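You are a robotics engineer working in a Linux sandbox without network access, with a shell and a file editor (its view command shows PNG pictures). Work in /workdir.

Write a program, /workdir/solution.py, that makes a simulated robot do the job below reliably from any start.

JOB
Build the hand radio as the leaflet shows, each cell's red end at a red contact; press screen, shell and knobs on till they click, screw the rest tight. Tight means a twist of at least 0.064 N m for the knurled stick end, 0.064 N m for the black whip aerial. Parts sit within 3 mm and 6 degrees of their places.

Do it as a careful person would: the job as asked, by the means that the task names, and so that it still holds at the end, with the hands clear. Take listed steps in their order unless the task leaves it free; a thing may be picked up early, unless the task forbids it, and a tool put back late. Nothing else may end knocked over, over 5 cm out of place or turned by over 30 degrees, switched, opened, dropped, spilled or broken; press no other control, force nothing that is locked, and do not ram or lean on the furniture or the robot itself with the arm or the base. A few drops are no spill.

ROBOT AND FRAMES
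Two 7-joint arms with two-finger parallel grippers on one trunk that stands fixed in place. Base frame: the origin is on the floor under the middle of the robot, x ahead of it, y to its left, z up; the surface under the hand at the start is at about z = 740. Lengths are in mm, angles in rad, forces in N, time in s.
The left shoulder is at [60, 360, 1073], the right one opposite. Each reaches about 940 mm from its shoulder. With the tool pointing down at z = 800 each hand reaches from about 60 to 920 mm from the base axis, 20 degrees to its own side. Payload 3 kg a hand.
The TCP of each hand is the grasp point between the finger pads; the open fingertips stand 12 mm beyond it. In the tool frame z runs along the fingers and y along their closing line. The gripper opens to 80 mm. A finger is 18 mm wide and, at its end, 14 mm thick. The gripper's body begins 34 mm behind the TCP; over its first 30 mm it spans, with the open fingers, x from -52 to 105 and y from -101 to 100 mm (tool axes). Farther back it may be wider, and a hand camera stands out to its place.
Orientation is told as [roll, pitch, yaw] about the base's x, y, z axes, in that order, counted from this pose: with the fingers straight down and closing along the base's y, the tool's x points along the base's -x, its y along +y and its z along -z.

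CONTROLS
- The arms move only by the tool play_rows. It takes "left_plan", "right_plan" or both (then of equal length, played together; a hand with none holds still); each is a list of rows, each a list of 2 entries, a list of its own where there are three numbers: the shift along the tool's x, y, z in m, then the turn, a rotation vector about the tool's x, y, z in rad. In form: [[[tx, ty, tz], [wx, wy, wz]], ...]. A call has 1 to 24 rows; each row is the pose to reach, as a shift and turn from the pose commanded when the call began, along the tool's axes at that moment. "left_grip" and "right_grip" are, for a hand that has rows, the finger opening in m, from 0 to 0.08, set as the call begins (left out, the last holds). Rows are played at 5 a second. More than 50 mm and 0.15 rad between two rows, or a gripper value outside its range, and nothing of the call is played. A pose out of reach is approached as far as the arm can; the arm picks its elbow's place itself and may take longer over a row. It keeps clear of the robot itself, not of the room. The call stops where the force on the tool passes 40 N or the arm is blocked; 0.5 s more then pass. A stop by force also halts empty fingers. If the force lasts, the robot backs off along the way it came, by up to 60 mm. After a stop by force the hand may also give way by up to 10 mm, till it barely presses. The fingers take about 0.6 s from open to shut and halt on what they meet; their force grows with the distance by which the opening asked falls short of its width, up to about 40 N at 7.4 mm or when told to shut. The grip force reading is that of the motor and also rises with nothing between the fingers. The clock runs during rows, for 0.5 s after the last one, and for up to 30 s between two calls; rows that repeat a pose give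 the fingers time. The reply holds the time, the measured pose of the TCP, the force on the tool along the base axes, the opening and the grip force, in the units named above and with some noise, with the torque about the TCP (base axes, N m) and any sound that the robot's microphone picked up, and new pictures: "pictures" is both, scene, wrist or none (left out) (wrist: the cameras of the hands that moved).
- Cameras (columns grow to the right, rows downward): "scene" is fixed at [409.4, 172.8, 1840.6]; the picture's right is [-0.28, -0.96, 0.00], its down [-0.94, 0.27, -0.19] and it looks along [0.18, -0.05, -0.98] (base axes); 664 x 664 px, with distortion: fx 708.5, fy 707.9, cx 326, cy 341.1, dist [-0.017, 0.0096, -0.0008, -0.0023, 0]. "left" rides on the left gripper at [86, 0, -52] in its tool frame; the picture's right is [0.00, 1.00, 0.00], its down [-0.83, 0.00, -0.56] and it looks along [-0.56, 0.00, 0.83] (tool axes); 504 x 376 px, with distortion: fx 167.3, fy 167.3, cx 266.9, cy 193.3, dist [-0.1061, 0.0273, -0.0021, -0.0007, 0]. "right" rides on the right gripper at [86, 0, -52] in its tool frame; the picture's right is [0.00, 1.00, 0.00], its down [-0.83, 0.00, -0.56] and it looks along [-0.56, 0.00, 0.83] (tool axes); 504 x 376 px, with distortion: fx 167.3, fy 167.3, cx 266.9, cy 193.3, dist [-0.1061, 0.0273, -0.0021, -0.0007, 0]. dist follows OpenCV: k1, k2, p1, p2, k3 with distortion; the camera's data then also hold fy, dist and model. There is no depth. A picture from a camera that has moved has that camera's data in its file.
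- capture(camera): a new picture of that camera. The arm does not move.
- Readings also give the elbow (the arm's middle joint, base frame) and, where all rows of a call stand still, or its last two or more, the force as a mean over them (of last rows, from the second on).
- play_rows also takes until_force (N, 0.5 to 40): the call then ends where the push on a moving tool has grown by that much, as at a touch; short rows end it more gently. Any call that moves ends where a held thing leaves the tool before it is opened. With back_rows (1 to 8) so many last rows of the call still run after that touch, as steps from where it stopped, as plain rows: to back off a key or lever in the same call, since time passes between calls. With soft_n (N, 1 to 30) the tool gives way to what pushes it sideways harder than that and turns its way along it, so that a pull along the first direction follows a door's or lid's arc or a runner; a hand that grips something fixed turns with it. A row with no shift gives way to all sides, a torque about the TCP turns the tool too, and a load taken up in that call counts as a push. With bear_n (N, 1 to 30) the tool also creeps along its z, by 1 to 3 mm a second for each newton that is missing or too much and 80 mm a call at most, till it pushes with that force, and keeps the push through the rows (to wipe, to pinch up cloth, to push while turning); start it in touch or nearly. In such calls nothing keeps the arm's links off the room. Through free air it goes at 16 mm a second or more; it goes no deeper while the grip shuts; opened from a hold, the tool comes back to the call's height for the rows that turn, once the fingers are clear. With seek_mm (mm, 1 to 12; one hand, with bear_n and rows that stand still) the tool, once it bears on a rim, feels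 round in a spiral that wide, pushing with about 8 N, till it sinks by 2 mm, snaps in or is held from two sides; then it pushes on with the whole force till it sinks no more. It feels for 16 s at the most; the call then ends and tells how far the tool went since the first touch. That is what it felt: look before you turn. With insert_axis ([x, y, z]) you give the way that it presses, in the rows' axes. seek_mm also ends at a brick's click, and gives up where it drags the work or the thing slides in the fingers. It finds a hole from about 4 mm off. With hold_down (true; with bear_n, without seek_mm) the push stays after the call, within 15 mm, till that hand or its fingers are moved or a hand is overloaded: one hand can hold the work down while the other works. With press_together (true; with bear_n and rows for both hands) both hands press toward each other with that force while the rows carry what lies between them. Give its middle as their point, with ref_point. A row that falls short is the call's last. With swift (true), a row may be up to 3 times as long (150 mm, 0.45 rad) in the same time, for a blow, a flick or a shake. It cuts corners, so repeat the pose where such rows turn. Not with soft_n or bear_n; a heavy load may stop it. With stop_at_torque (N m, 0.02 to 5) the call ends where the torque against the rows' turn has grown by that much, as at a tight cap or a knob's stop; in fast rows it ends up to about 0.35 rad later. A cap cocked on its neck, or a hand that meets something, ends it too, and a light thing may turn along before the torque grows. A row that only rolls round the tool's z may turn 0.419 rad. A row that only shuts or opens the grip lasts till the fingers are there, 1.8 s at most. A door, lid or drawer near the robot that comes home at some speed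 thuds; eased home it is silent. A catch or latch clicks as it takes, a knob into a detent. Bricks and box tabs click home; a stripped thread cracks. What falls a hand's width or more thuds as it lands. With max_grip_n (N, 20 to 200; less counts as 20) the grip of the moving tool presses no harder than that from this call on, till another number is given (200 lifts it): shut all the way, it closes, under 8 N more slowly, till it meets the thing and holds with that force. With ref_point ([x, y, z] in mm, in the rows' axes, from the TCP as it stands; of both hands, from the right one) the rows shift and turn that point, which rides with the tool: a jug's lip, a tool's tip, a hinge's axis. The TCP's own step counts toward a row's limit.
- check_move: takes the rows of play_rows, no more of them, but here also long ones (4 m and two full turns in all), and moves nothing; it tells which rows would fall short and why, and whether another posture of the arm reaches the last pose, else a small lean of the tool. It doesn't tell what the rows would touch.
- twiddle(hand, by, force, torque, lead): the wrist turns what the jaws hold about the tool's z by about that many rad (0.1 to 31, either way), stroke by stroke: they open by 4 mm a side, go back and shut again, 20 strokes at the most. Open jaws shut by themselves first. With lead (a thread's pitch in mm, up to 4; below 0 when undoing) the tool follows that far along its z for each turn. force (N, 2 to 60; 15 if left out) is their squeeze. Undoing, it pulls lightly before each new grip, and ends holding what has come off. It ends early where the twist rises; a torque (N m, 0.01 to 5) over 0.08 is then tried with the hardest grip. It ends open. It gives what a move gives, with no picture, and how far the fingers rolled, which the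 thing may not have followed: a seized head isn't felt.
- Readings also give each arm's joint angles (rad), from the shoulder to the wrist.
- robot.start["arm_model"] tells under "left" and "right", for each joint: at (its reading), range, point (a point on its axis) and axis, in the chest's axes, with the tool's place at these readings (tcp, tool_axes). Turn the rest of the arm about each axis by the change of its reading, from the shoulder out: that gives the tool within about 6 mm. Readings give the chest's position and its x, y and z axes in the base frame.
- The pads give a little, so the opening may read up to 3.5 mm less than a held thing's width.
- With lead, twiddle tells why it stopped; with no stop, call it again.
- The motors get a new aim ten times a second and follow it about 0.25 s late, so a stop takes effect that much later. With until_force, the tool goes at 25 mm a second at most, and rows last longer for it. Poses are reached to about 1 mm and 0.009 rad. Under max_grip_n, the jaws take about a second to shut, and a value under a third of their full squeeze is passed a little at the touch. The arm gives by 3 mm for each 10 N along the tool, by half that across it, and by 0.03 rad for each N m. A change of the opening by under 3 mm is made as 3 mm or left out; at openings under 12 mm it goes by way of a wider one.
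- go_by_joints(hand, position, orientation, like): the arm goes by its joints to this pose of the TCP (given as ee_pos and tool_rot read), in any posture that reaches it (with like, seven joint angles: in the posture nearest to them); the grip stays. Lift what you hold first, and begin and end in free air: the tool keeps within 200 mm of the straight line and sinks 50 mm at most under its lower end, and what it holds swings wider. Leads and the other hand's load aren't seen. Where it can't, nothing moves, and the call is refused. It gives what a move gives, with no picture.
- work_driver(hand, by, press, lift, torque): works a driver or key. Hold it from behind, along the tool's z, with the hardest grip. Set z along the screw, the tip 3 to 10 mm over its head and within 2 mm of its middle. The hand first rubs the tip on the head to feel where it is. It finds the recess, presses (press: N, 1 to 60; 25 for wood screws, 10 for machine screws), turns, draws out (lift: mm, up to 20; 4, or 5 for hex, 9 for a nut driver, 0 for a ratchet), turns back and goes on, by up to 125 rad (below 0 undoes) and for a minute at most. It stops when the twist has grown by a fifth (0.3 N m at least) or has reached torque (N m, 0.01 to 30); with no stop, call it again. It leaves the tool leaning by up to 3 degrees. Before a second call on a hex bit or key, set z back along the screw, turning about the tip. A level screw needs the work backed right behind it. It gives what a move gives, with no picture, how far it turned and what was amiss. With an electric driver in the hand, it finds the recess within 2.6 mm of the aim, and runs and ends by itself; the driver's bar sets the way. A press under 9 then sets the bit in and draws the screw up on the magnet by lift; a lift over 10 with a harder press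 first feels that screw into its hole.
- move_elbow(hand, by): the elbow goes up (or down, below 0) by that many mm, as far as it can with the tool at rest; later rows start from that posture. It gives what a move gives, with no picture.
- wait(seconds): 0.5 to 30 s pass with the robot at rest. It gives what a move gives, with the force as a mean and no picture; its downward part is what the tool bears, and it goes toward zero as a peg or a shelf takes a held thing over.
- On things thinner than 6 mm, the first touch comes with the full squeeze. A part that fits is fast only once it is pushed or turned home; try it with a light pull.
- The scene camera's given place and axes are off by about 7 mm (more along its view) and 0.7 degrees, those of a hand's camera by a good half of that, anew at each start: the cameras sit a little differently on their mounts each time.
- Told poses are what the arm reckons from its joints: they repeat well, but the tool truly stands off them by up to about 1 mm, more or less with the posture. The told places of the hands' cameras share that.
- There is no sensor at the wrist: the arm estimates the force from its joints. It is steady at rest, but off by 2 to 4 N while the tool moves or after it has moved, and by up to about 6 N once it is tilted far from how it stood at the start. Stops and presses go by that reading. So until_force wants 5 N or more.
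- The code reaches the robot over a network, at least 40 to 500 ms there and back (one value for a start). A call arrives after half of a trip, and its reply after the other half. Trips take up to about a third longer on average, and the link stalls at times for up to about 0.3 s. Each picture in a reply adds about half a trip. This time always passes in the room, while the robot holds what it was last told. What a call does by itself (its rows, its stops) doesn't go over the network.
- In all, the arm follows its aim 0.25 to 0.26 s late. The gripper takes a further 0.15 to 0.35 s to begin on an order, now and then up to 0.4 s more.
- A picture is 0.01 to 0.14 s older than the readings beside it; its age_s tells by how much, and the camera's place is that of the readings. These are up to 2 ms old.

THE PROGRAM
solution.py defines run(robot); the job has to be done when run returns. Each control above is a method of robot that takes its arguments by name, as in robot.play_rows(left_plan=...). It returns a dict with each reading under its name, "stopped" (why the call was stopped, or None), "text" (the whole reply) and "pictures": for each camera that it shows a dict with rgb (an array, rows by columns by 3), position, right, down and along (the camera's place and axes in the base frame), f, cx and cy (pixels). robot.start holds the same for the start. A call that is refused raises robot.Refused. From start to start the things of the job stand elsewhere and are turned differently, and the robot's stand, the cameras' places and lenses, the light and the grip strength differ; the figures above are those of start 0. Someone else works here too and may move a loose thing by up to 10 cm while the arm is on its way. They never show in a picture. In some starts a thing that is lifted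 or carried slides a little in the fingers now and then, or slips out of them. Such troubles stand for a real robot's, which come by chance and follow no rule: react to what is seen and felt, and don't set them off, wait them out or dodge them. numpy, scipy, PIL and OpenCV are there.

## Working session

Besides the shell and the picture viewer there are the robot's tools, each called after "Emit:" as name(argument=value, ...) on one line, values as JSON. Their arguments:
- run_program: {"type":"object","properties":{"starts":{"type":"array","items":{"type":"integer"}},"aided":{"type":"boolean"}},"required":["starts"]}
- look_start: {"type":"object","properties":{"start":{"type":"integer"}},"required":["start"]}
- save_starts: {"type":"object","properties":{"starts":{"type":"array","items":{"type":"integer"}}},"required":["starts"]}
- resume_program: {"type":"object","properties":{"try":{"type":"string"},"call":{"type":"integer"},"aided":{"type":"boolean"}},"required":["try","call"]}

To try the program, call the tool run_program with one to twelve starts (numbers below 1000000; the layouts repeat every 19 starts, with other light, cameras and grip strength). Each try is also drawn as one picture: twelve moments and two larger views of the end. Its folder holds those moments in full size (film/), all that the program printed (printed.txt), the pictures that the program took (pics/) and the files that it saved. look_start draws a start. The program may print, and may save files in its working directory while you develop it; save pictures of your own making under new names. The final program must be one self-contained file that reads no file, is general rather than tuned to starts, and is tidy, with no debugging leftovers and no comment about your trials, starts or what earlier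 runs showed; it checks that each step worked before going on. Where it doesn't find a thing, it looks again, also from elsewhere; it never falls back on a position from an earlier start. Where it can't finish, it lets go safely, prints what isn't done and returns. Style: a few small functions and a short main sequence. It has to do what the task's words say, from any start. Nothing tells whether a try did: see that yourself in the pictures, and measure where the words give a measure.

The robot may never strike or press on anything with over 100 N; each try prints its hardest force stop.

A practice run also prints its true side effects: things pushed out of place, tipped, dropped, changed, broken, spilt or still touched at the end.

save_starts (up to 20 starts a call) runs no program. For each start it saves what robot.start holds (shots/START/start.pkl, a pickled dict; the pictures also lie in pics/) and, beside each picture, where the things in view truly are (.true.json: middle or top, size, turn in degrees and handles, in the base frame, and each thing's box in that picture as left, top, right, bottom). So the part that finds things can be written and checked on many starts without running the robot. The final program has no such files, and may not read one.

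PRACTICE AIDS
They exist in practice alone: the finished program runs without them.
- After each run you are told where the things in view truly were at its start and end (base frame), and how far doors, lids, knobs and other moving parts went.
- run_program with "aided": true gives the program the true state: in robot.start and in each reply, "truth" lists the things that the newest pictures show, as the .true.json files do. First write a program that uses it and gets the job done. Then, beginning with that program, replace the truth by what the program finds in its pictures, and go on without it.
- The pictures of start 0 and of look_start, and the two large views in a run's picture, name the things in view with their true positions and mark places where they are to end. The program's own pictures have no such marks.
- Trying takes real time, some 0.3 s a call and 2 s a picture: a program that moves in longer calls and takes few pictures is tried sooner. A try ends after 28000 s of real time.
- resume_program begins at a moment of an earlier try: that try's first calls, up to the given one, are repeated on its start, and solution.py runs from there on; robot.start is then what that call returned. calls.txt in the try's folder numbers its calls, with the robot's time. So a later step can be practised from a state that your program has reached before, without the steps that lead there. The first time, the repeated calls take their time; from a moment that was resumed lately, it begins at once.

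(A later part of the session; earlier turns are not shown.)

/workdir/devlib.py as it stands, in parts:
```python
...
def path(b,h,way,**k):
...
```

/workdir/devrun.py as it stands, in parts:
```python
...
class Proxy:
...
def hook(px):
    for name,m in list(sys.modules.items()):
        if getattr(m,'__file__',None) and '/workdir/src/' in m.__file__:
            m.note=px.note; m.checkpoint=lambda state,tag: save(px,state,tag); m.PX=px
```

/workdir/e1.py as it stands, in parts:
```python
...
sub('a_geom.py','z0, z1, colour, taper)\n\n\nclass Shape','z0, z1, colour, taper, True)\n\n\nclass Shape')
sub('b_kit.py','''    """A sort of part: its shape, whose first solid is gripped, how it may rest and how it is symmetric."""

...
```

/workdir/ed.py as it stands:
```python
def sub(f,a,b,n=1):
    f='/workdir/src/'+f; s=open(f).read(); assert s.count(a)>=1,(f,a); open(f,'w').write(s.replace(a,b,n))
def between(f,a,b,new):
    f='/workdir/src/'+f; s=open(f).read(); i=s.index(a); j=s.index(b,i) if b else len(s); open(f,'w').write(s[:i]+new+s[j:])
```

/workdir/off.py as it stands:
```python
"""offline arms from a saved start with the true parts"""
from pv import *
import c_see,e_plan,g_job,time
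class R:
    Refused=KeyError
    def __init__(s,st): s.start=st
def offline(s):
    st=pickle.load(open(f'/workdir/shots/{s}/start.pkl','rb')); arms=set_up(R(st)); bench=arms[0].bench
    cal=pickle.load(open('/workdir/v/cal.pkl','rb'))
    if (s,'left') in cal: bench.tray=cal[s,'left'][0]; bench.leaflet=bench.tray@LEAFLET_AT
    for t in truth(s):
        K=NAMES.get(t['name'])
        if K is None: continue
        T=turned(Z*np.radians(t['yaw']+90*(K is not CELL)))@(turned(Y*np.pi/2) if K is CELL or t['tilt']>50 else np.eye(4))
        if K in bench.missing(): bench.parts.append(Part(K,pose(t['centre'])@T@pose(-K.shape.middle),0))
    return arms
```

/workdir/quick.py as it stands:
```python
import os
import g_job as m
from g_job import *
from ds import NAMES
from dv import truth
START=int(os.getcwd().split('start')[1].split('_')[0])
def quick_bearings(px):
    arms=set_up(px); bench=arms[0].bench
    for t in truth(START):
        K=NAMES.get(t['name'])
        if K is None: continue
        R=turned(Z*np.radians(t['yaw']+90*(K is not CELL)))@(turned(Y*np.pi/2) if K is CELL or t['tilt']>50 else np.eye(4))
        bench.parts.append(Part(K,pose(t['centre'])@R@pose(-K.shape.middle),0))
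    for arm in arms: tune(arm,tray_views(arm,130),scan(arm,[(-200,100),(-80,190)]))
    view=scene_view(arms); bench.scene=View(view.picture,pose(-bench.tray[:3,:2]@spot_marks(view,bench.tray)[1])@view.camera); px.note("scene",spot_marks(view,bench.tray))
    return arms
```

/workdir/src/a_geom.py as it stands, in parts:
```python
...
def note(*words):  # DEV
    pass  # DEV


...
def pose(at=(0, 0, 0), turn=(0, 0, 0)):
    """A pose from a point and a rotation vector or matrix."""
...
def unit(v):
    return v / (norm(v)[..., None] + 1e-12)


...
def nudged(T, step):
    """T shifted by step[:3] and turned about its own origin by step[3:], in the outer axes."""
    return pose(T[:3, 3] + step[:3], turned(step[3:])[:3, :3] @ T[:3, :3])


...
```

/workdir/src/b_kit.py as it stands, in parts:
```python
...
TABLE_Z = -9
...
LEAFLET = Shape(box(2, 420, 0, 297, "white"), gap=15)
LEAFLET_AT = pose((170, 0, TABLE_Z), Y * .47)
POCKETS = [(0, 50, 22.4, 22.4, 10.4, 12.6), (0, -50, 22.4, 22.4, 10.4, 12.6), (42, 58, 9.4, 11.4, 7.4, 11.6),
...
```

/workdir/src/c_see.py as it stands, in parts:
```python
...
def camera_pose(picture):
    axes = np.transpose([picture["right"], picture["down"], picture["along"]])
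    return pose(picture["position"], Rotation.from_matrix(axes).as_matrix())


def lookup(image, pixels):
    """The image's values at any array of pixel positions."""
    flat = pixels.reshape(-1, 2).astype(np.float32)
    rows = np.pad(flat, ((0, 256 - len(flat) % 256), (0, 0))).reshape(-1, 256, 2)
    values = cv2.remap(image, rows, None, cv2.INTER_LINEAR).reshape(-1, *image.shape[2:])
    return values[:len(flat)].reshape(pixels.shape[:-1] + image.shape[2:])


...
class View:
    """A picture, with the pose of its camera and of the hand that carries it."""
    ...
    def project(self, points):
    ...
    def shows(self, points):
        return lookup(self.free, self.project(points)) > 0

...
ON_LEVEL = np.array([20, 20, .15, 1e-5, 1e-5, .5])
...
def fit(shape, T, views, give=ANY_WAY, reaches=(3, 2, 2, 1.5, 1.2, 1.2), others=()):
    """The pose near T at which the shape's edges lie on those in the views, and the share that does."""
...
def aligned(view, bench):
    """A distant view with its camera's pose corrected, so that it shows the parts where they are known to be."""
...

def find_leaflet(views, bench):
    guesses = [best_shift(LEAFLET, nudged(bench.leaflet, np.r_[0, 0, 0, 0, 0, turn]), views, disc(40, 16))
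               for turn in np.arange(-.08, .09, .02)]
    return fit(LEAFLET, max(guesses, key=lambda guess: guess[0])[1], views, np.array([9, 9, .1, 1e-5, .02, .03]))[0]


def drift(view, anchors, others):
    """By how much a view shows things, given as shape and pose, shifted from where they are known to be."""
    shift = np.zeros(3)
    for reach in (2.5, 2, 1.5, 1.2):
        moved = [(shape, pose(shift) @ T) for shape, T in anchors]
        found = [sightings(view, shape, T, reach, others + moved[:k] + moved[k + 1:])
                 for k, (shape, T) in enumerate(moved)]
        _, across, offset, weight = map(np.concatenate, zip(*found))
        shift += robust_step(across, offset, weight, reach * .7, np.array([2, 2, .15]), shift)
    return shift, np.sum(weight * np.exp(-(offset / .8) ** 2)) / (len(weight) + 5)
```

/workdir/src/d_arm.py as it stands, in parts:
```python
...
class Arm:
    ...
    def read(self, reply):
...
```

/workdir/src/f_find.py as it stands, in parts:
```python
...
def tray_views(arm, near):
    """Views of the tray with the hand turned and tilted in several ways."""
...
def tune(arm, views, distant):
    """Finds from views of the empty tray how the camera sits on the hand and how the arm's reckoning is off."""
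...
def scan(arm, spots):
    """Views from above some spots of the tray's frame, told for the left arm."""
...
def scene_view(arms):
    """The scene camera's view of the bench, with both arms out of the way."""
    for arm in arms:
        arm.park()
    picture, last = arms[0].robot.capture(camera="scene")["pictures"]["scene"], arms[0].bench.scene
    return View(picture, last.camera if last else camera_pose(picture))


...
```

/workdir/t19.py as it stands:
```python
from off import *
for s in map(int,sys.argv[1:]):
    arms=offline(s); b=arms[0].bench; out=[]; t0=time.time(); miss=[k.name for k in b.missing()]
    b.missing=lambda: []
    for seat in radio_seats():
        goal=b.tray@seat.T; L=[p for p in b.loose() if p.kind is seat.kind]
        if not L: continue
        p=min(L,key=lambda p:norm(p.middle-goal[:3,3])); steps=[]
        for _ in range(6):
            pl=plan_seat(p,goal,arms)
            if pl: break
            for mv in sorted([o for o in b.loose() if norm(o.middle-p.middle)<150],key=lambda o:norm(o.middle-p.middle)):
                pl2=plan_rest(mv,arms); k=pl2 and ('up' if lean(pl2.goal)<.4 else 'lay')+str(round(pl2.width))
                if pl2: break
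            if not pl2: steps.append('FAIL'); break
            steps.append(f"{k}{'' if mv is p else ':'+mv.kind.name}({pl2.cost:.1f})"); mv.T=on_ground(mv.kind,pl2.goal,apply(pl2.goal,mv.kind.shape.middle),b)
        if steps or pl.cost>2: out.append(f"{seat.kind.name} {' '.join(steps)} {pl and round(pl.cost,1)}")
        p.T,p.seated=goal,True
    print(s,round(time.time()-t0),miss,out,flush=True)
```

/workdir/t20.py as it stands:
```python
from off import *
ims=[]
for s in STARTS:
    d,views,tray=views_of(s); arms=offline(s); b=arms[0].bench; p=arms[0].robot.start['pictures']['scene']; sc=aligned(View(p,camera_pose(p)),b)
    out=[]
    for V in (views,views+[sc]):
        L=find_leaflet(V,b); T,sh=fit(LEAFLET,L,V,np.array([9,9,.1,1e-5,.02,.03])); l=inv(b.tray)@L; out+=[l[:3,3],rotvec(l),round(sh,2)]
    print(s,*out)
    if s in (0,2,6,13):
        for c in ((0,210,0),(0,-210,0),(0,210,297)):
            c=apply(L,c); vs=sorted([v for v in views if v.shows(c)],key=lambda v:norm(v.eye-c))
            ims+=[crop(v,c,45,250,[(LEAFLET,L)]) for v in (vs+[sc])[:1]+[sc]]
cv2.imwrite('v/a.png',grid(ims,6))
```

View /workdir/v/a.png

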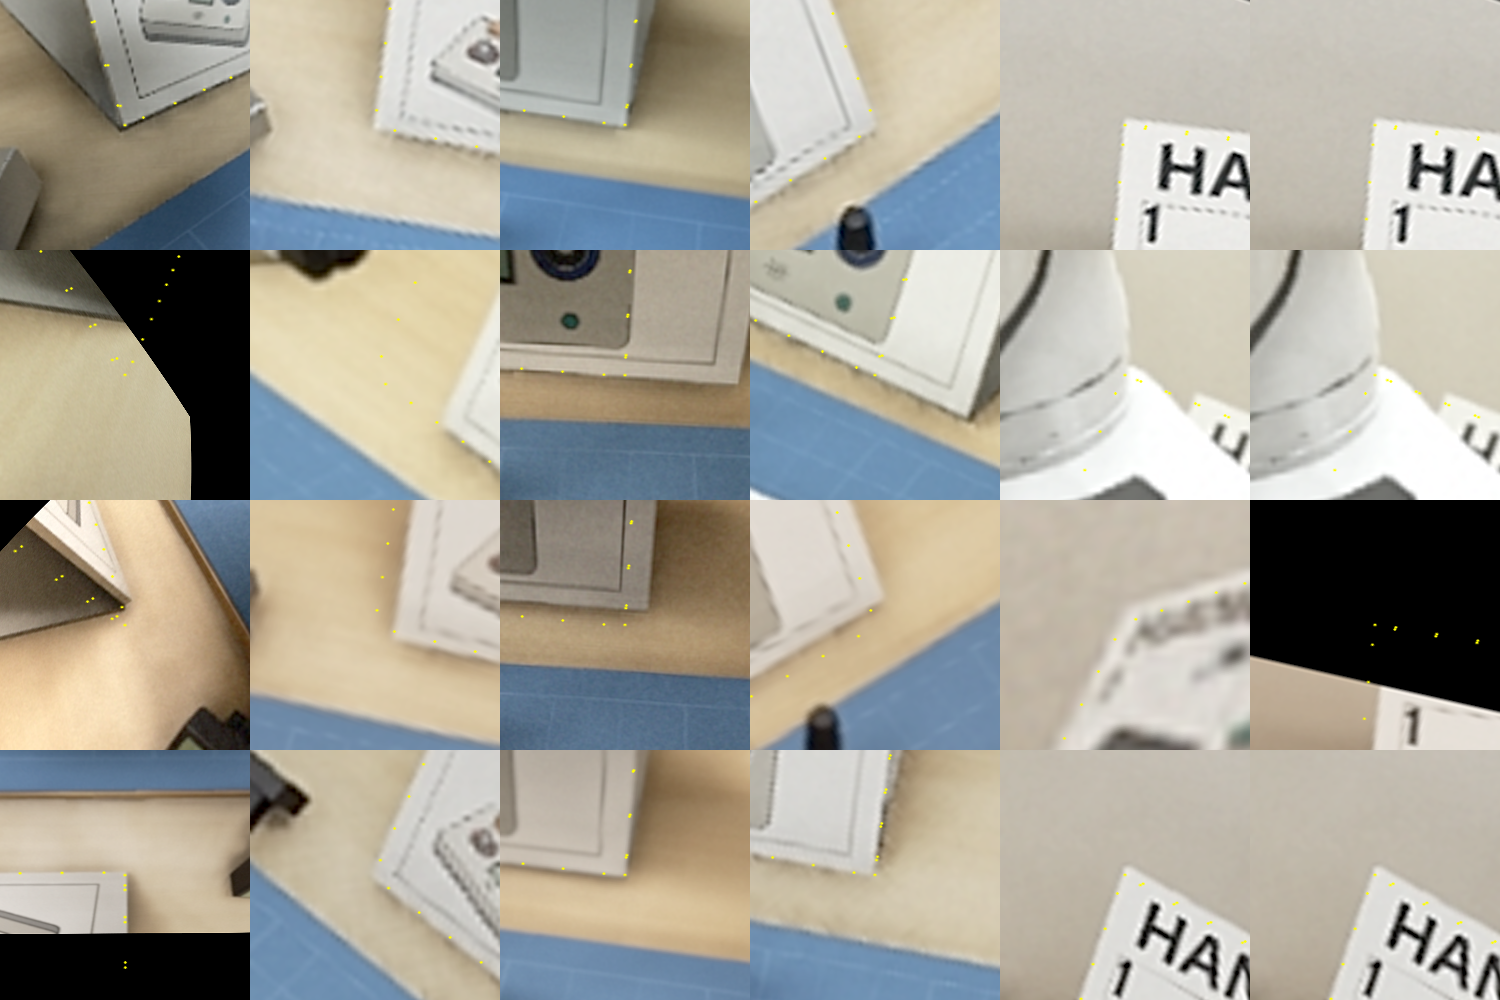

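```bash
cd /workdir; python - <<'E'
from ed import *
sub('b_kit.py','LEAFLET_AT = pose((170, 0, TABLE_Z), Y * .47)','LEAFLET_AT = pose((168, 0, -5), Y * np.pi / 6)')
between('c_see.py','def find_leaflet(','def drift(','''def find_leaflet(views, bench):
    """The pose at which the leaflet's lower edges best part the paper from the wood around it."""
    edge = LEAFLET.edge[(LEAFLET.edge[:, 0] < 0) & (LEAFLET.edge[:, 2] < 130), :3]
    inward = unit(np.clip(edge, (-1, -209, 1), (-1, 209, 297)) - edge)
    steps = itertools.product(range(-15, 16, 3), range(-54, 55, 3), [0], [0], [0], np.arange(-5, 6) * .014)
    poses, scores = np.array([nudged(bench.leaflet, np.array(step)) for step in steps]), 0
    inside, outside = ((edge + gap * inward) @ poses[:, :3, :3].transpose(0, 2, 1) + poses[:, None, :3, 3]
                       for gap in (3, -3))
    for view in views:
        blueness = np.log((view.image[..., 2] + 5) / (view.image[..., 0] + 5)).clip(-.5, 0)
        a, b = (lookup(blueness, view.project(points)) for points in (inside, outside))
        scores += np.sum((a - b).clip(-.15, .15) * view.shows(inside) * view.shows(outside), 1)
    return fit(LEAFLET, poses[scores.argmax()], views, ON_LEVEL, (1.5, 1.2, 1.2))[0]


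''')
E
sed -i 's/for V in (views,views+\[sc\]):/for V in (views,):/; s/L=find_leaflet(V,b); T,sh=fit(LEAFLET,L,V,np.array(\[9,9,.1,1e-5,.02,.03\]))/t=time.time(); L=find_leaflet(V,b); out+=[round(time.time()-t)]; T,sh=fit(LEAFLET,L,V,ON_LEVEL)/; s/(0,2,6,13)/(2,6,14,16)/' t20.py; OMP_NUM_THREADS=1 python t20.py
```

```text
0 2 [168.92  -2.69  -4.56] [ 0.01  0.52 -0.03] 0.63
1 2 [166.7   11.58  -4.82] [ 0.01  0.52 -0.03] 0.59
2 2 [166.57 -47.44  -4.56] [ 0.01  0.52 -0.04] 0.61
4 2 [166.7   -0.34  -4.84] [ 0.    0.52 -0.  ] 0.49
5 2 [162.41 -12.13  -4.26] [ 0.    0.52 -0.01] 0.57
6 2 [169.42 -16.75  -4.48] [ 0.    0.52 -0.02] 0.61
7 2 [164.65  -0.21  -4.5 ] [-0.01  0.52  0.03] 0.62
10 2 [170.69 -21.09  -4.23] [ 0.    0.52 -0.01] 0.61
13 2 [167.3   -0.5   -4.95] [ 0.    0.52 -0.  ] 0.61
14 2 [172.03  27.27  -4.66] [ 0.    0.52 -0.01] 0.59
15 2 [170.99 -17.16  -4.62] [-0.    0.52  0.01] 0.63
16 2 [171.06   1.13  -4.27] [-0.    0.52  0.01] 0.54
```

View /workdir/v/a.png

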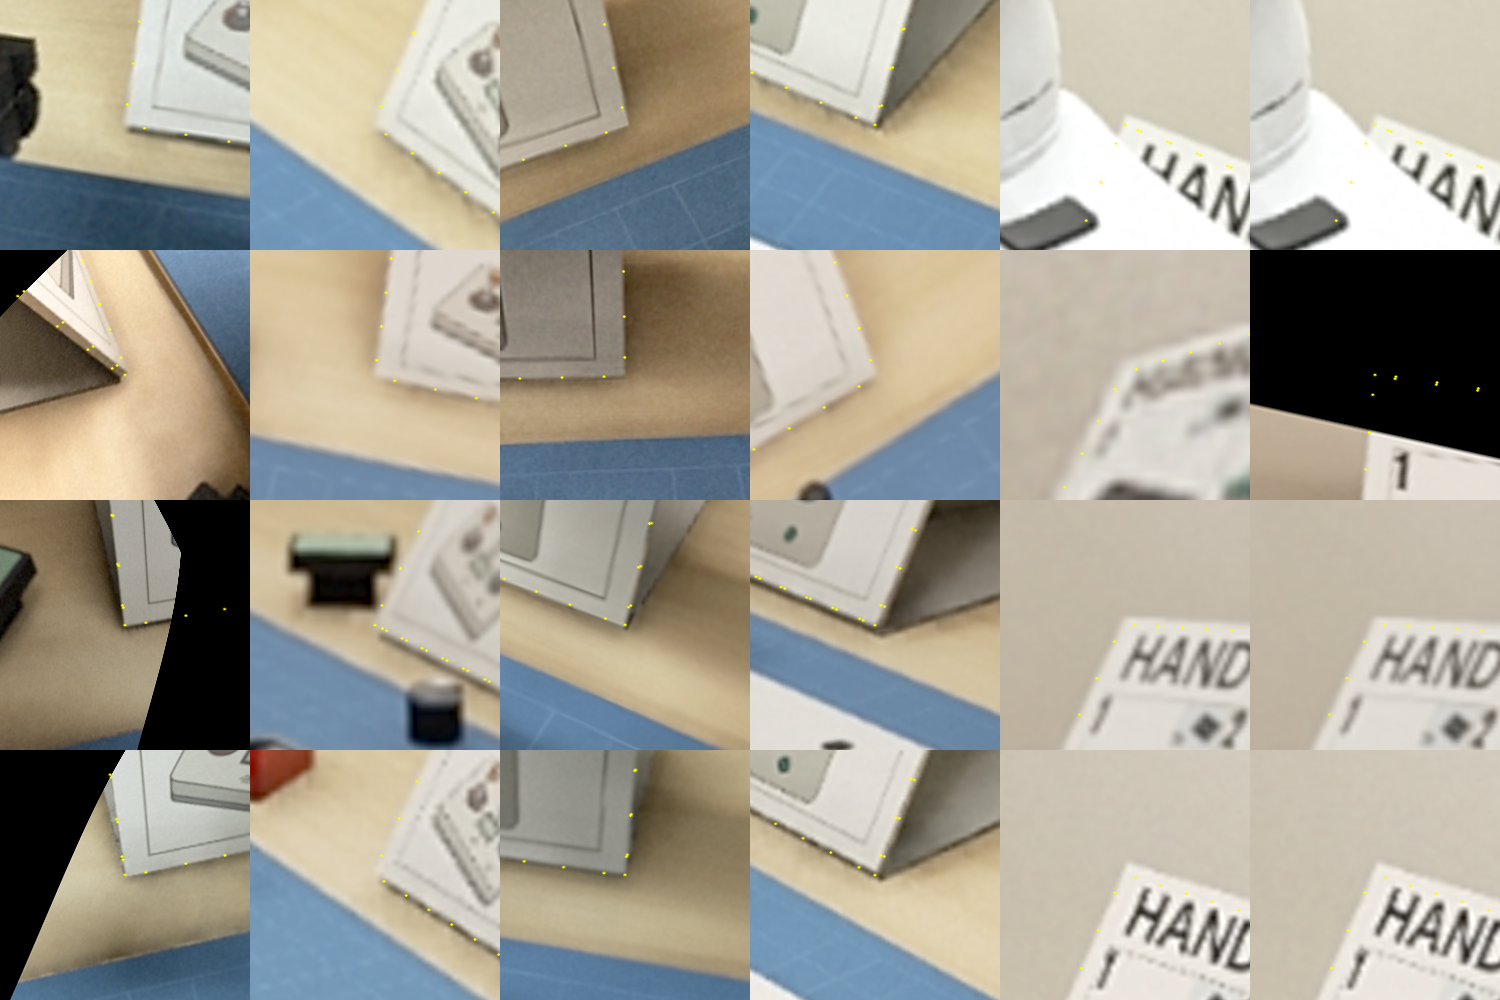

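```bash
cd /workdir; python - <<'E'
from ed import *
sub('c_see.py','range(-54, 55, 3)','range(-81, 82, 3)')
s=open('off.py').read().replace("    return arms\n","    p=st['pictures']['scene']; bench.leaflet=find_leaflet([aligned(View(p,camera_pose(p)),bench)],bench)\n    return arms\n"); open('off.py','w').write(s)
s=open('quick.py').read(); i=s.index('    for arm in arms: tune'); s=s[:i]+'''    V=[]
    for arm in arms: a,b=tray_views(arm,130),scan(arm,[(-200,100),(-80,190)]); tune(arm,a,b); V+=a+b
    bench.leaflet=find_leaflet(V,bench); bench.scene=aligned(scene_view(arms),bench)
    return arms
'''; open('quick.py','w').write(s)
E
(OMP_NUM_THREADS=1 python t19.py 0 1 2 3 4 5 6 7 8 9 > v/o1.txt 2>&1 & OMP_NUM_THREADS=1 python t19.py 10 11 12 13 14 15 16 17 18 > v/o2.txt 2>&1; wait); cat v/o1.txt v/o2.txt | sed "s/'board  2.3', //"
```

```text
0 29 [] ['cell lay18(2.0) 1.5', 'sender lay24(3.0) up36(2.5) 0.5', 'blue gimbal up44(1.7) 1.8', 'stick end lay12(0.4) up12(3.7) 0.2', 'stick end lay17(1.8) up12(3.9) 0.2']
1 22 [] ['sender up16(0.9) 0.6', 'red gimbal  2.9', 'blue gimbal  3.3', 'knob up20(4.0) 0.6', 'stick end up12(4.6) 0.2', 'stick end lay12(2.2) up12(3.8) 0.2']
2 15 [] ['screen up40(4.9) 0.9', 'stick end up12(3.9) 0.2', 'stick end up12(3.7) 0.2']
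3 14 [] ['stick end up12(3.5) 0.2', 'stick end up12(3.6) 0.2']
4 23 [] ['sender up36(3.7) 0.5', 'pot up22(2.9) 0.5', 'stick end up12(3.3) 0.2', 'stick end lay17(1.4) up12(3.8) 0.2']
5 22 [] ['screen up40(2.2) 0.9', 'pot up22(3.5) 0.6', 'blue gimbal  3.0', 'stick end up12(3.1) 0.2', 'stick end lay12(0.2) up12(3.8) 0.2']
6 24 [] ['speaker  2.0', 'screen lay9(4.7) up40(2.8) 1.0', 'blue gimbal up44(2.4) 1.8', 'stick end up12(3.5) 0.2', 'stick end lay17(2.9) up12(3.9) 0.2']
7 24 [] ['pot up22(2.3) 0.6', 'stick end up12(3.8) 0.2', 'stick end lay17(2.7) up12(3.9) 0.2']
8 19 [] ['stick end up12(3.7) 0.2', 'stick end up12(3.5) 0.2']
9 14 [] ['red gimbal up44(1.5) 1.8', 'stick end up12(3.4) 0.2', 'stick end up12(3.4) 0.2']
10 20 [] ['pot up22(2.3) 0.6', 'stick end lay12(0.3) up12(3.9) 0.2', 'stick end up12(3.6) 0.2']
11 15 [] ['sender up16(1.1) 0.5', 'stick end up12(3.6) 0.2', 'stick end up12(3.4) 0.2']
12 17 [] ['pot up22(2.5) 0.7', 'stick end up12(3.4) 0.2', 'stick end up12(3.6) 0.2']
13 14 [] ['screen up40(3.6) 0.9', 'stick end up12(3.4) 0.2', 'stick end up12(3.8) 0.2']
14 20 [] ['sender up36(3.8) 0.6', 'stick end up12(4.1) 0.2', 'stick end lay17(1.9) up12(3.9) 0.2']
15 41 [] ['screen up44:red gimbal(1.0) up40(1.9) 1.0', 'knob up20(2.9) 0.6', 'stick end lay12(0.3) up12(3.8) 0.2', 'stick end up12(3.7) 0.2', 'aerial up12(0.4) 0.2']
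16 15 [] ['cell lay18(0.9) 1.8', 'speaker up18(1.0) 1.0', 'pot up22(2.3) 0.6', 'red gimbal  3.3', 'stick end up12(3.1) 0.2', 'stick end up12(3.3) 0.2']
17 11 [] ['sender  2.7', 'speaker  2.1', 'red gimbal  2.8', 'blue gimbal  3.2', 'stick end up12(3.5) 0.2', 'stick end up12(3.5) 0.2']
18 14 [] ['stick end up12(3.8) 0.2', 'stick end up12(3.5) 0.2']
```

```bash
cd /workdir; cat > sol_full.py <<'E'
import sys,traceback,shutil
def run(robot):
    sys.path[:0]=['/workdir','/workdir/src']
    import devrun, g_job as m
    px=devrun.Proxy(robot); devrun.hook(px)
    try: m.run(px)
    except Exception: px.note(traceback.format_exc()); print('CRASH')
E
cp sol_full.py solution.py
```

```text
(no output)
```

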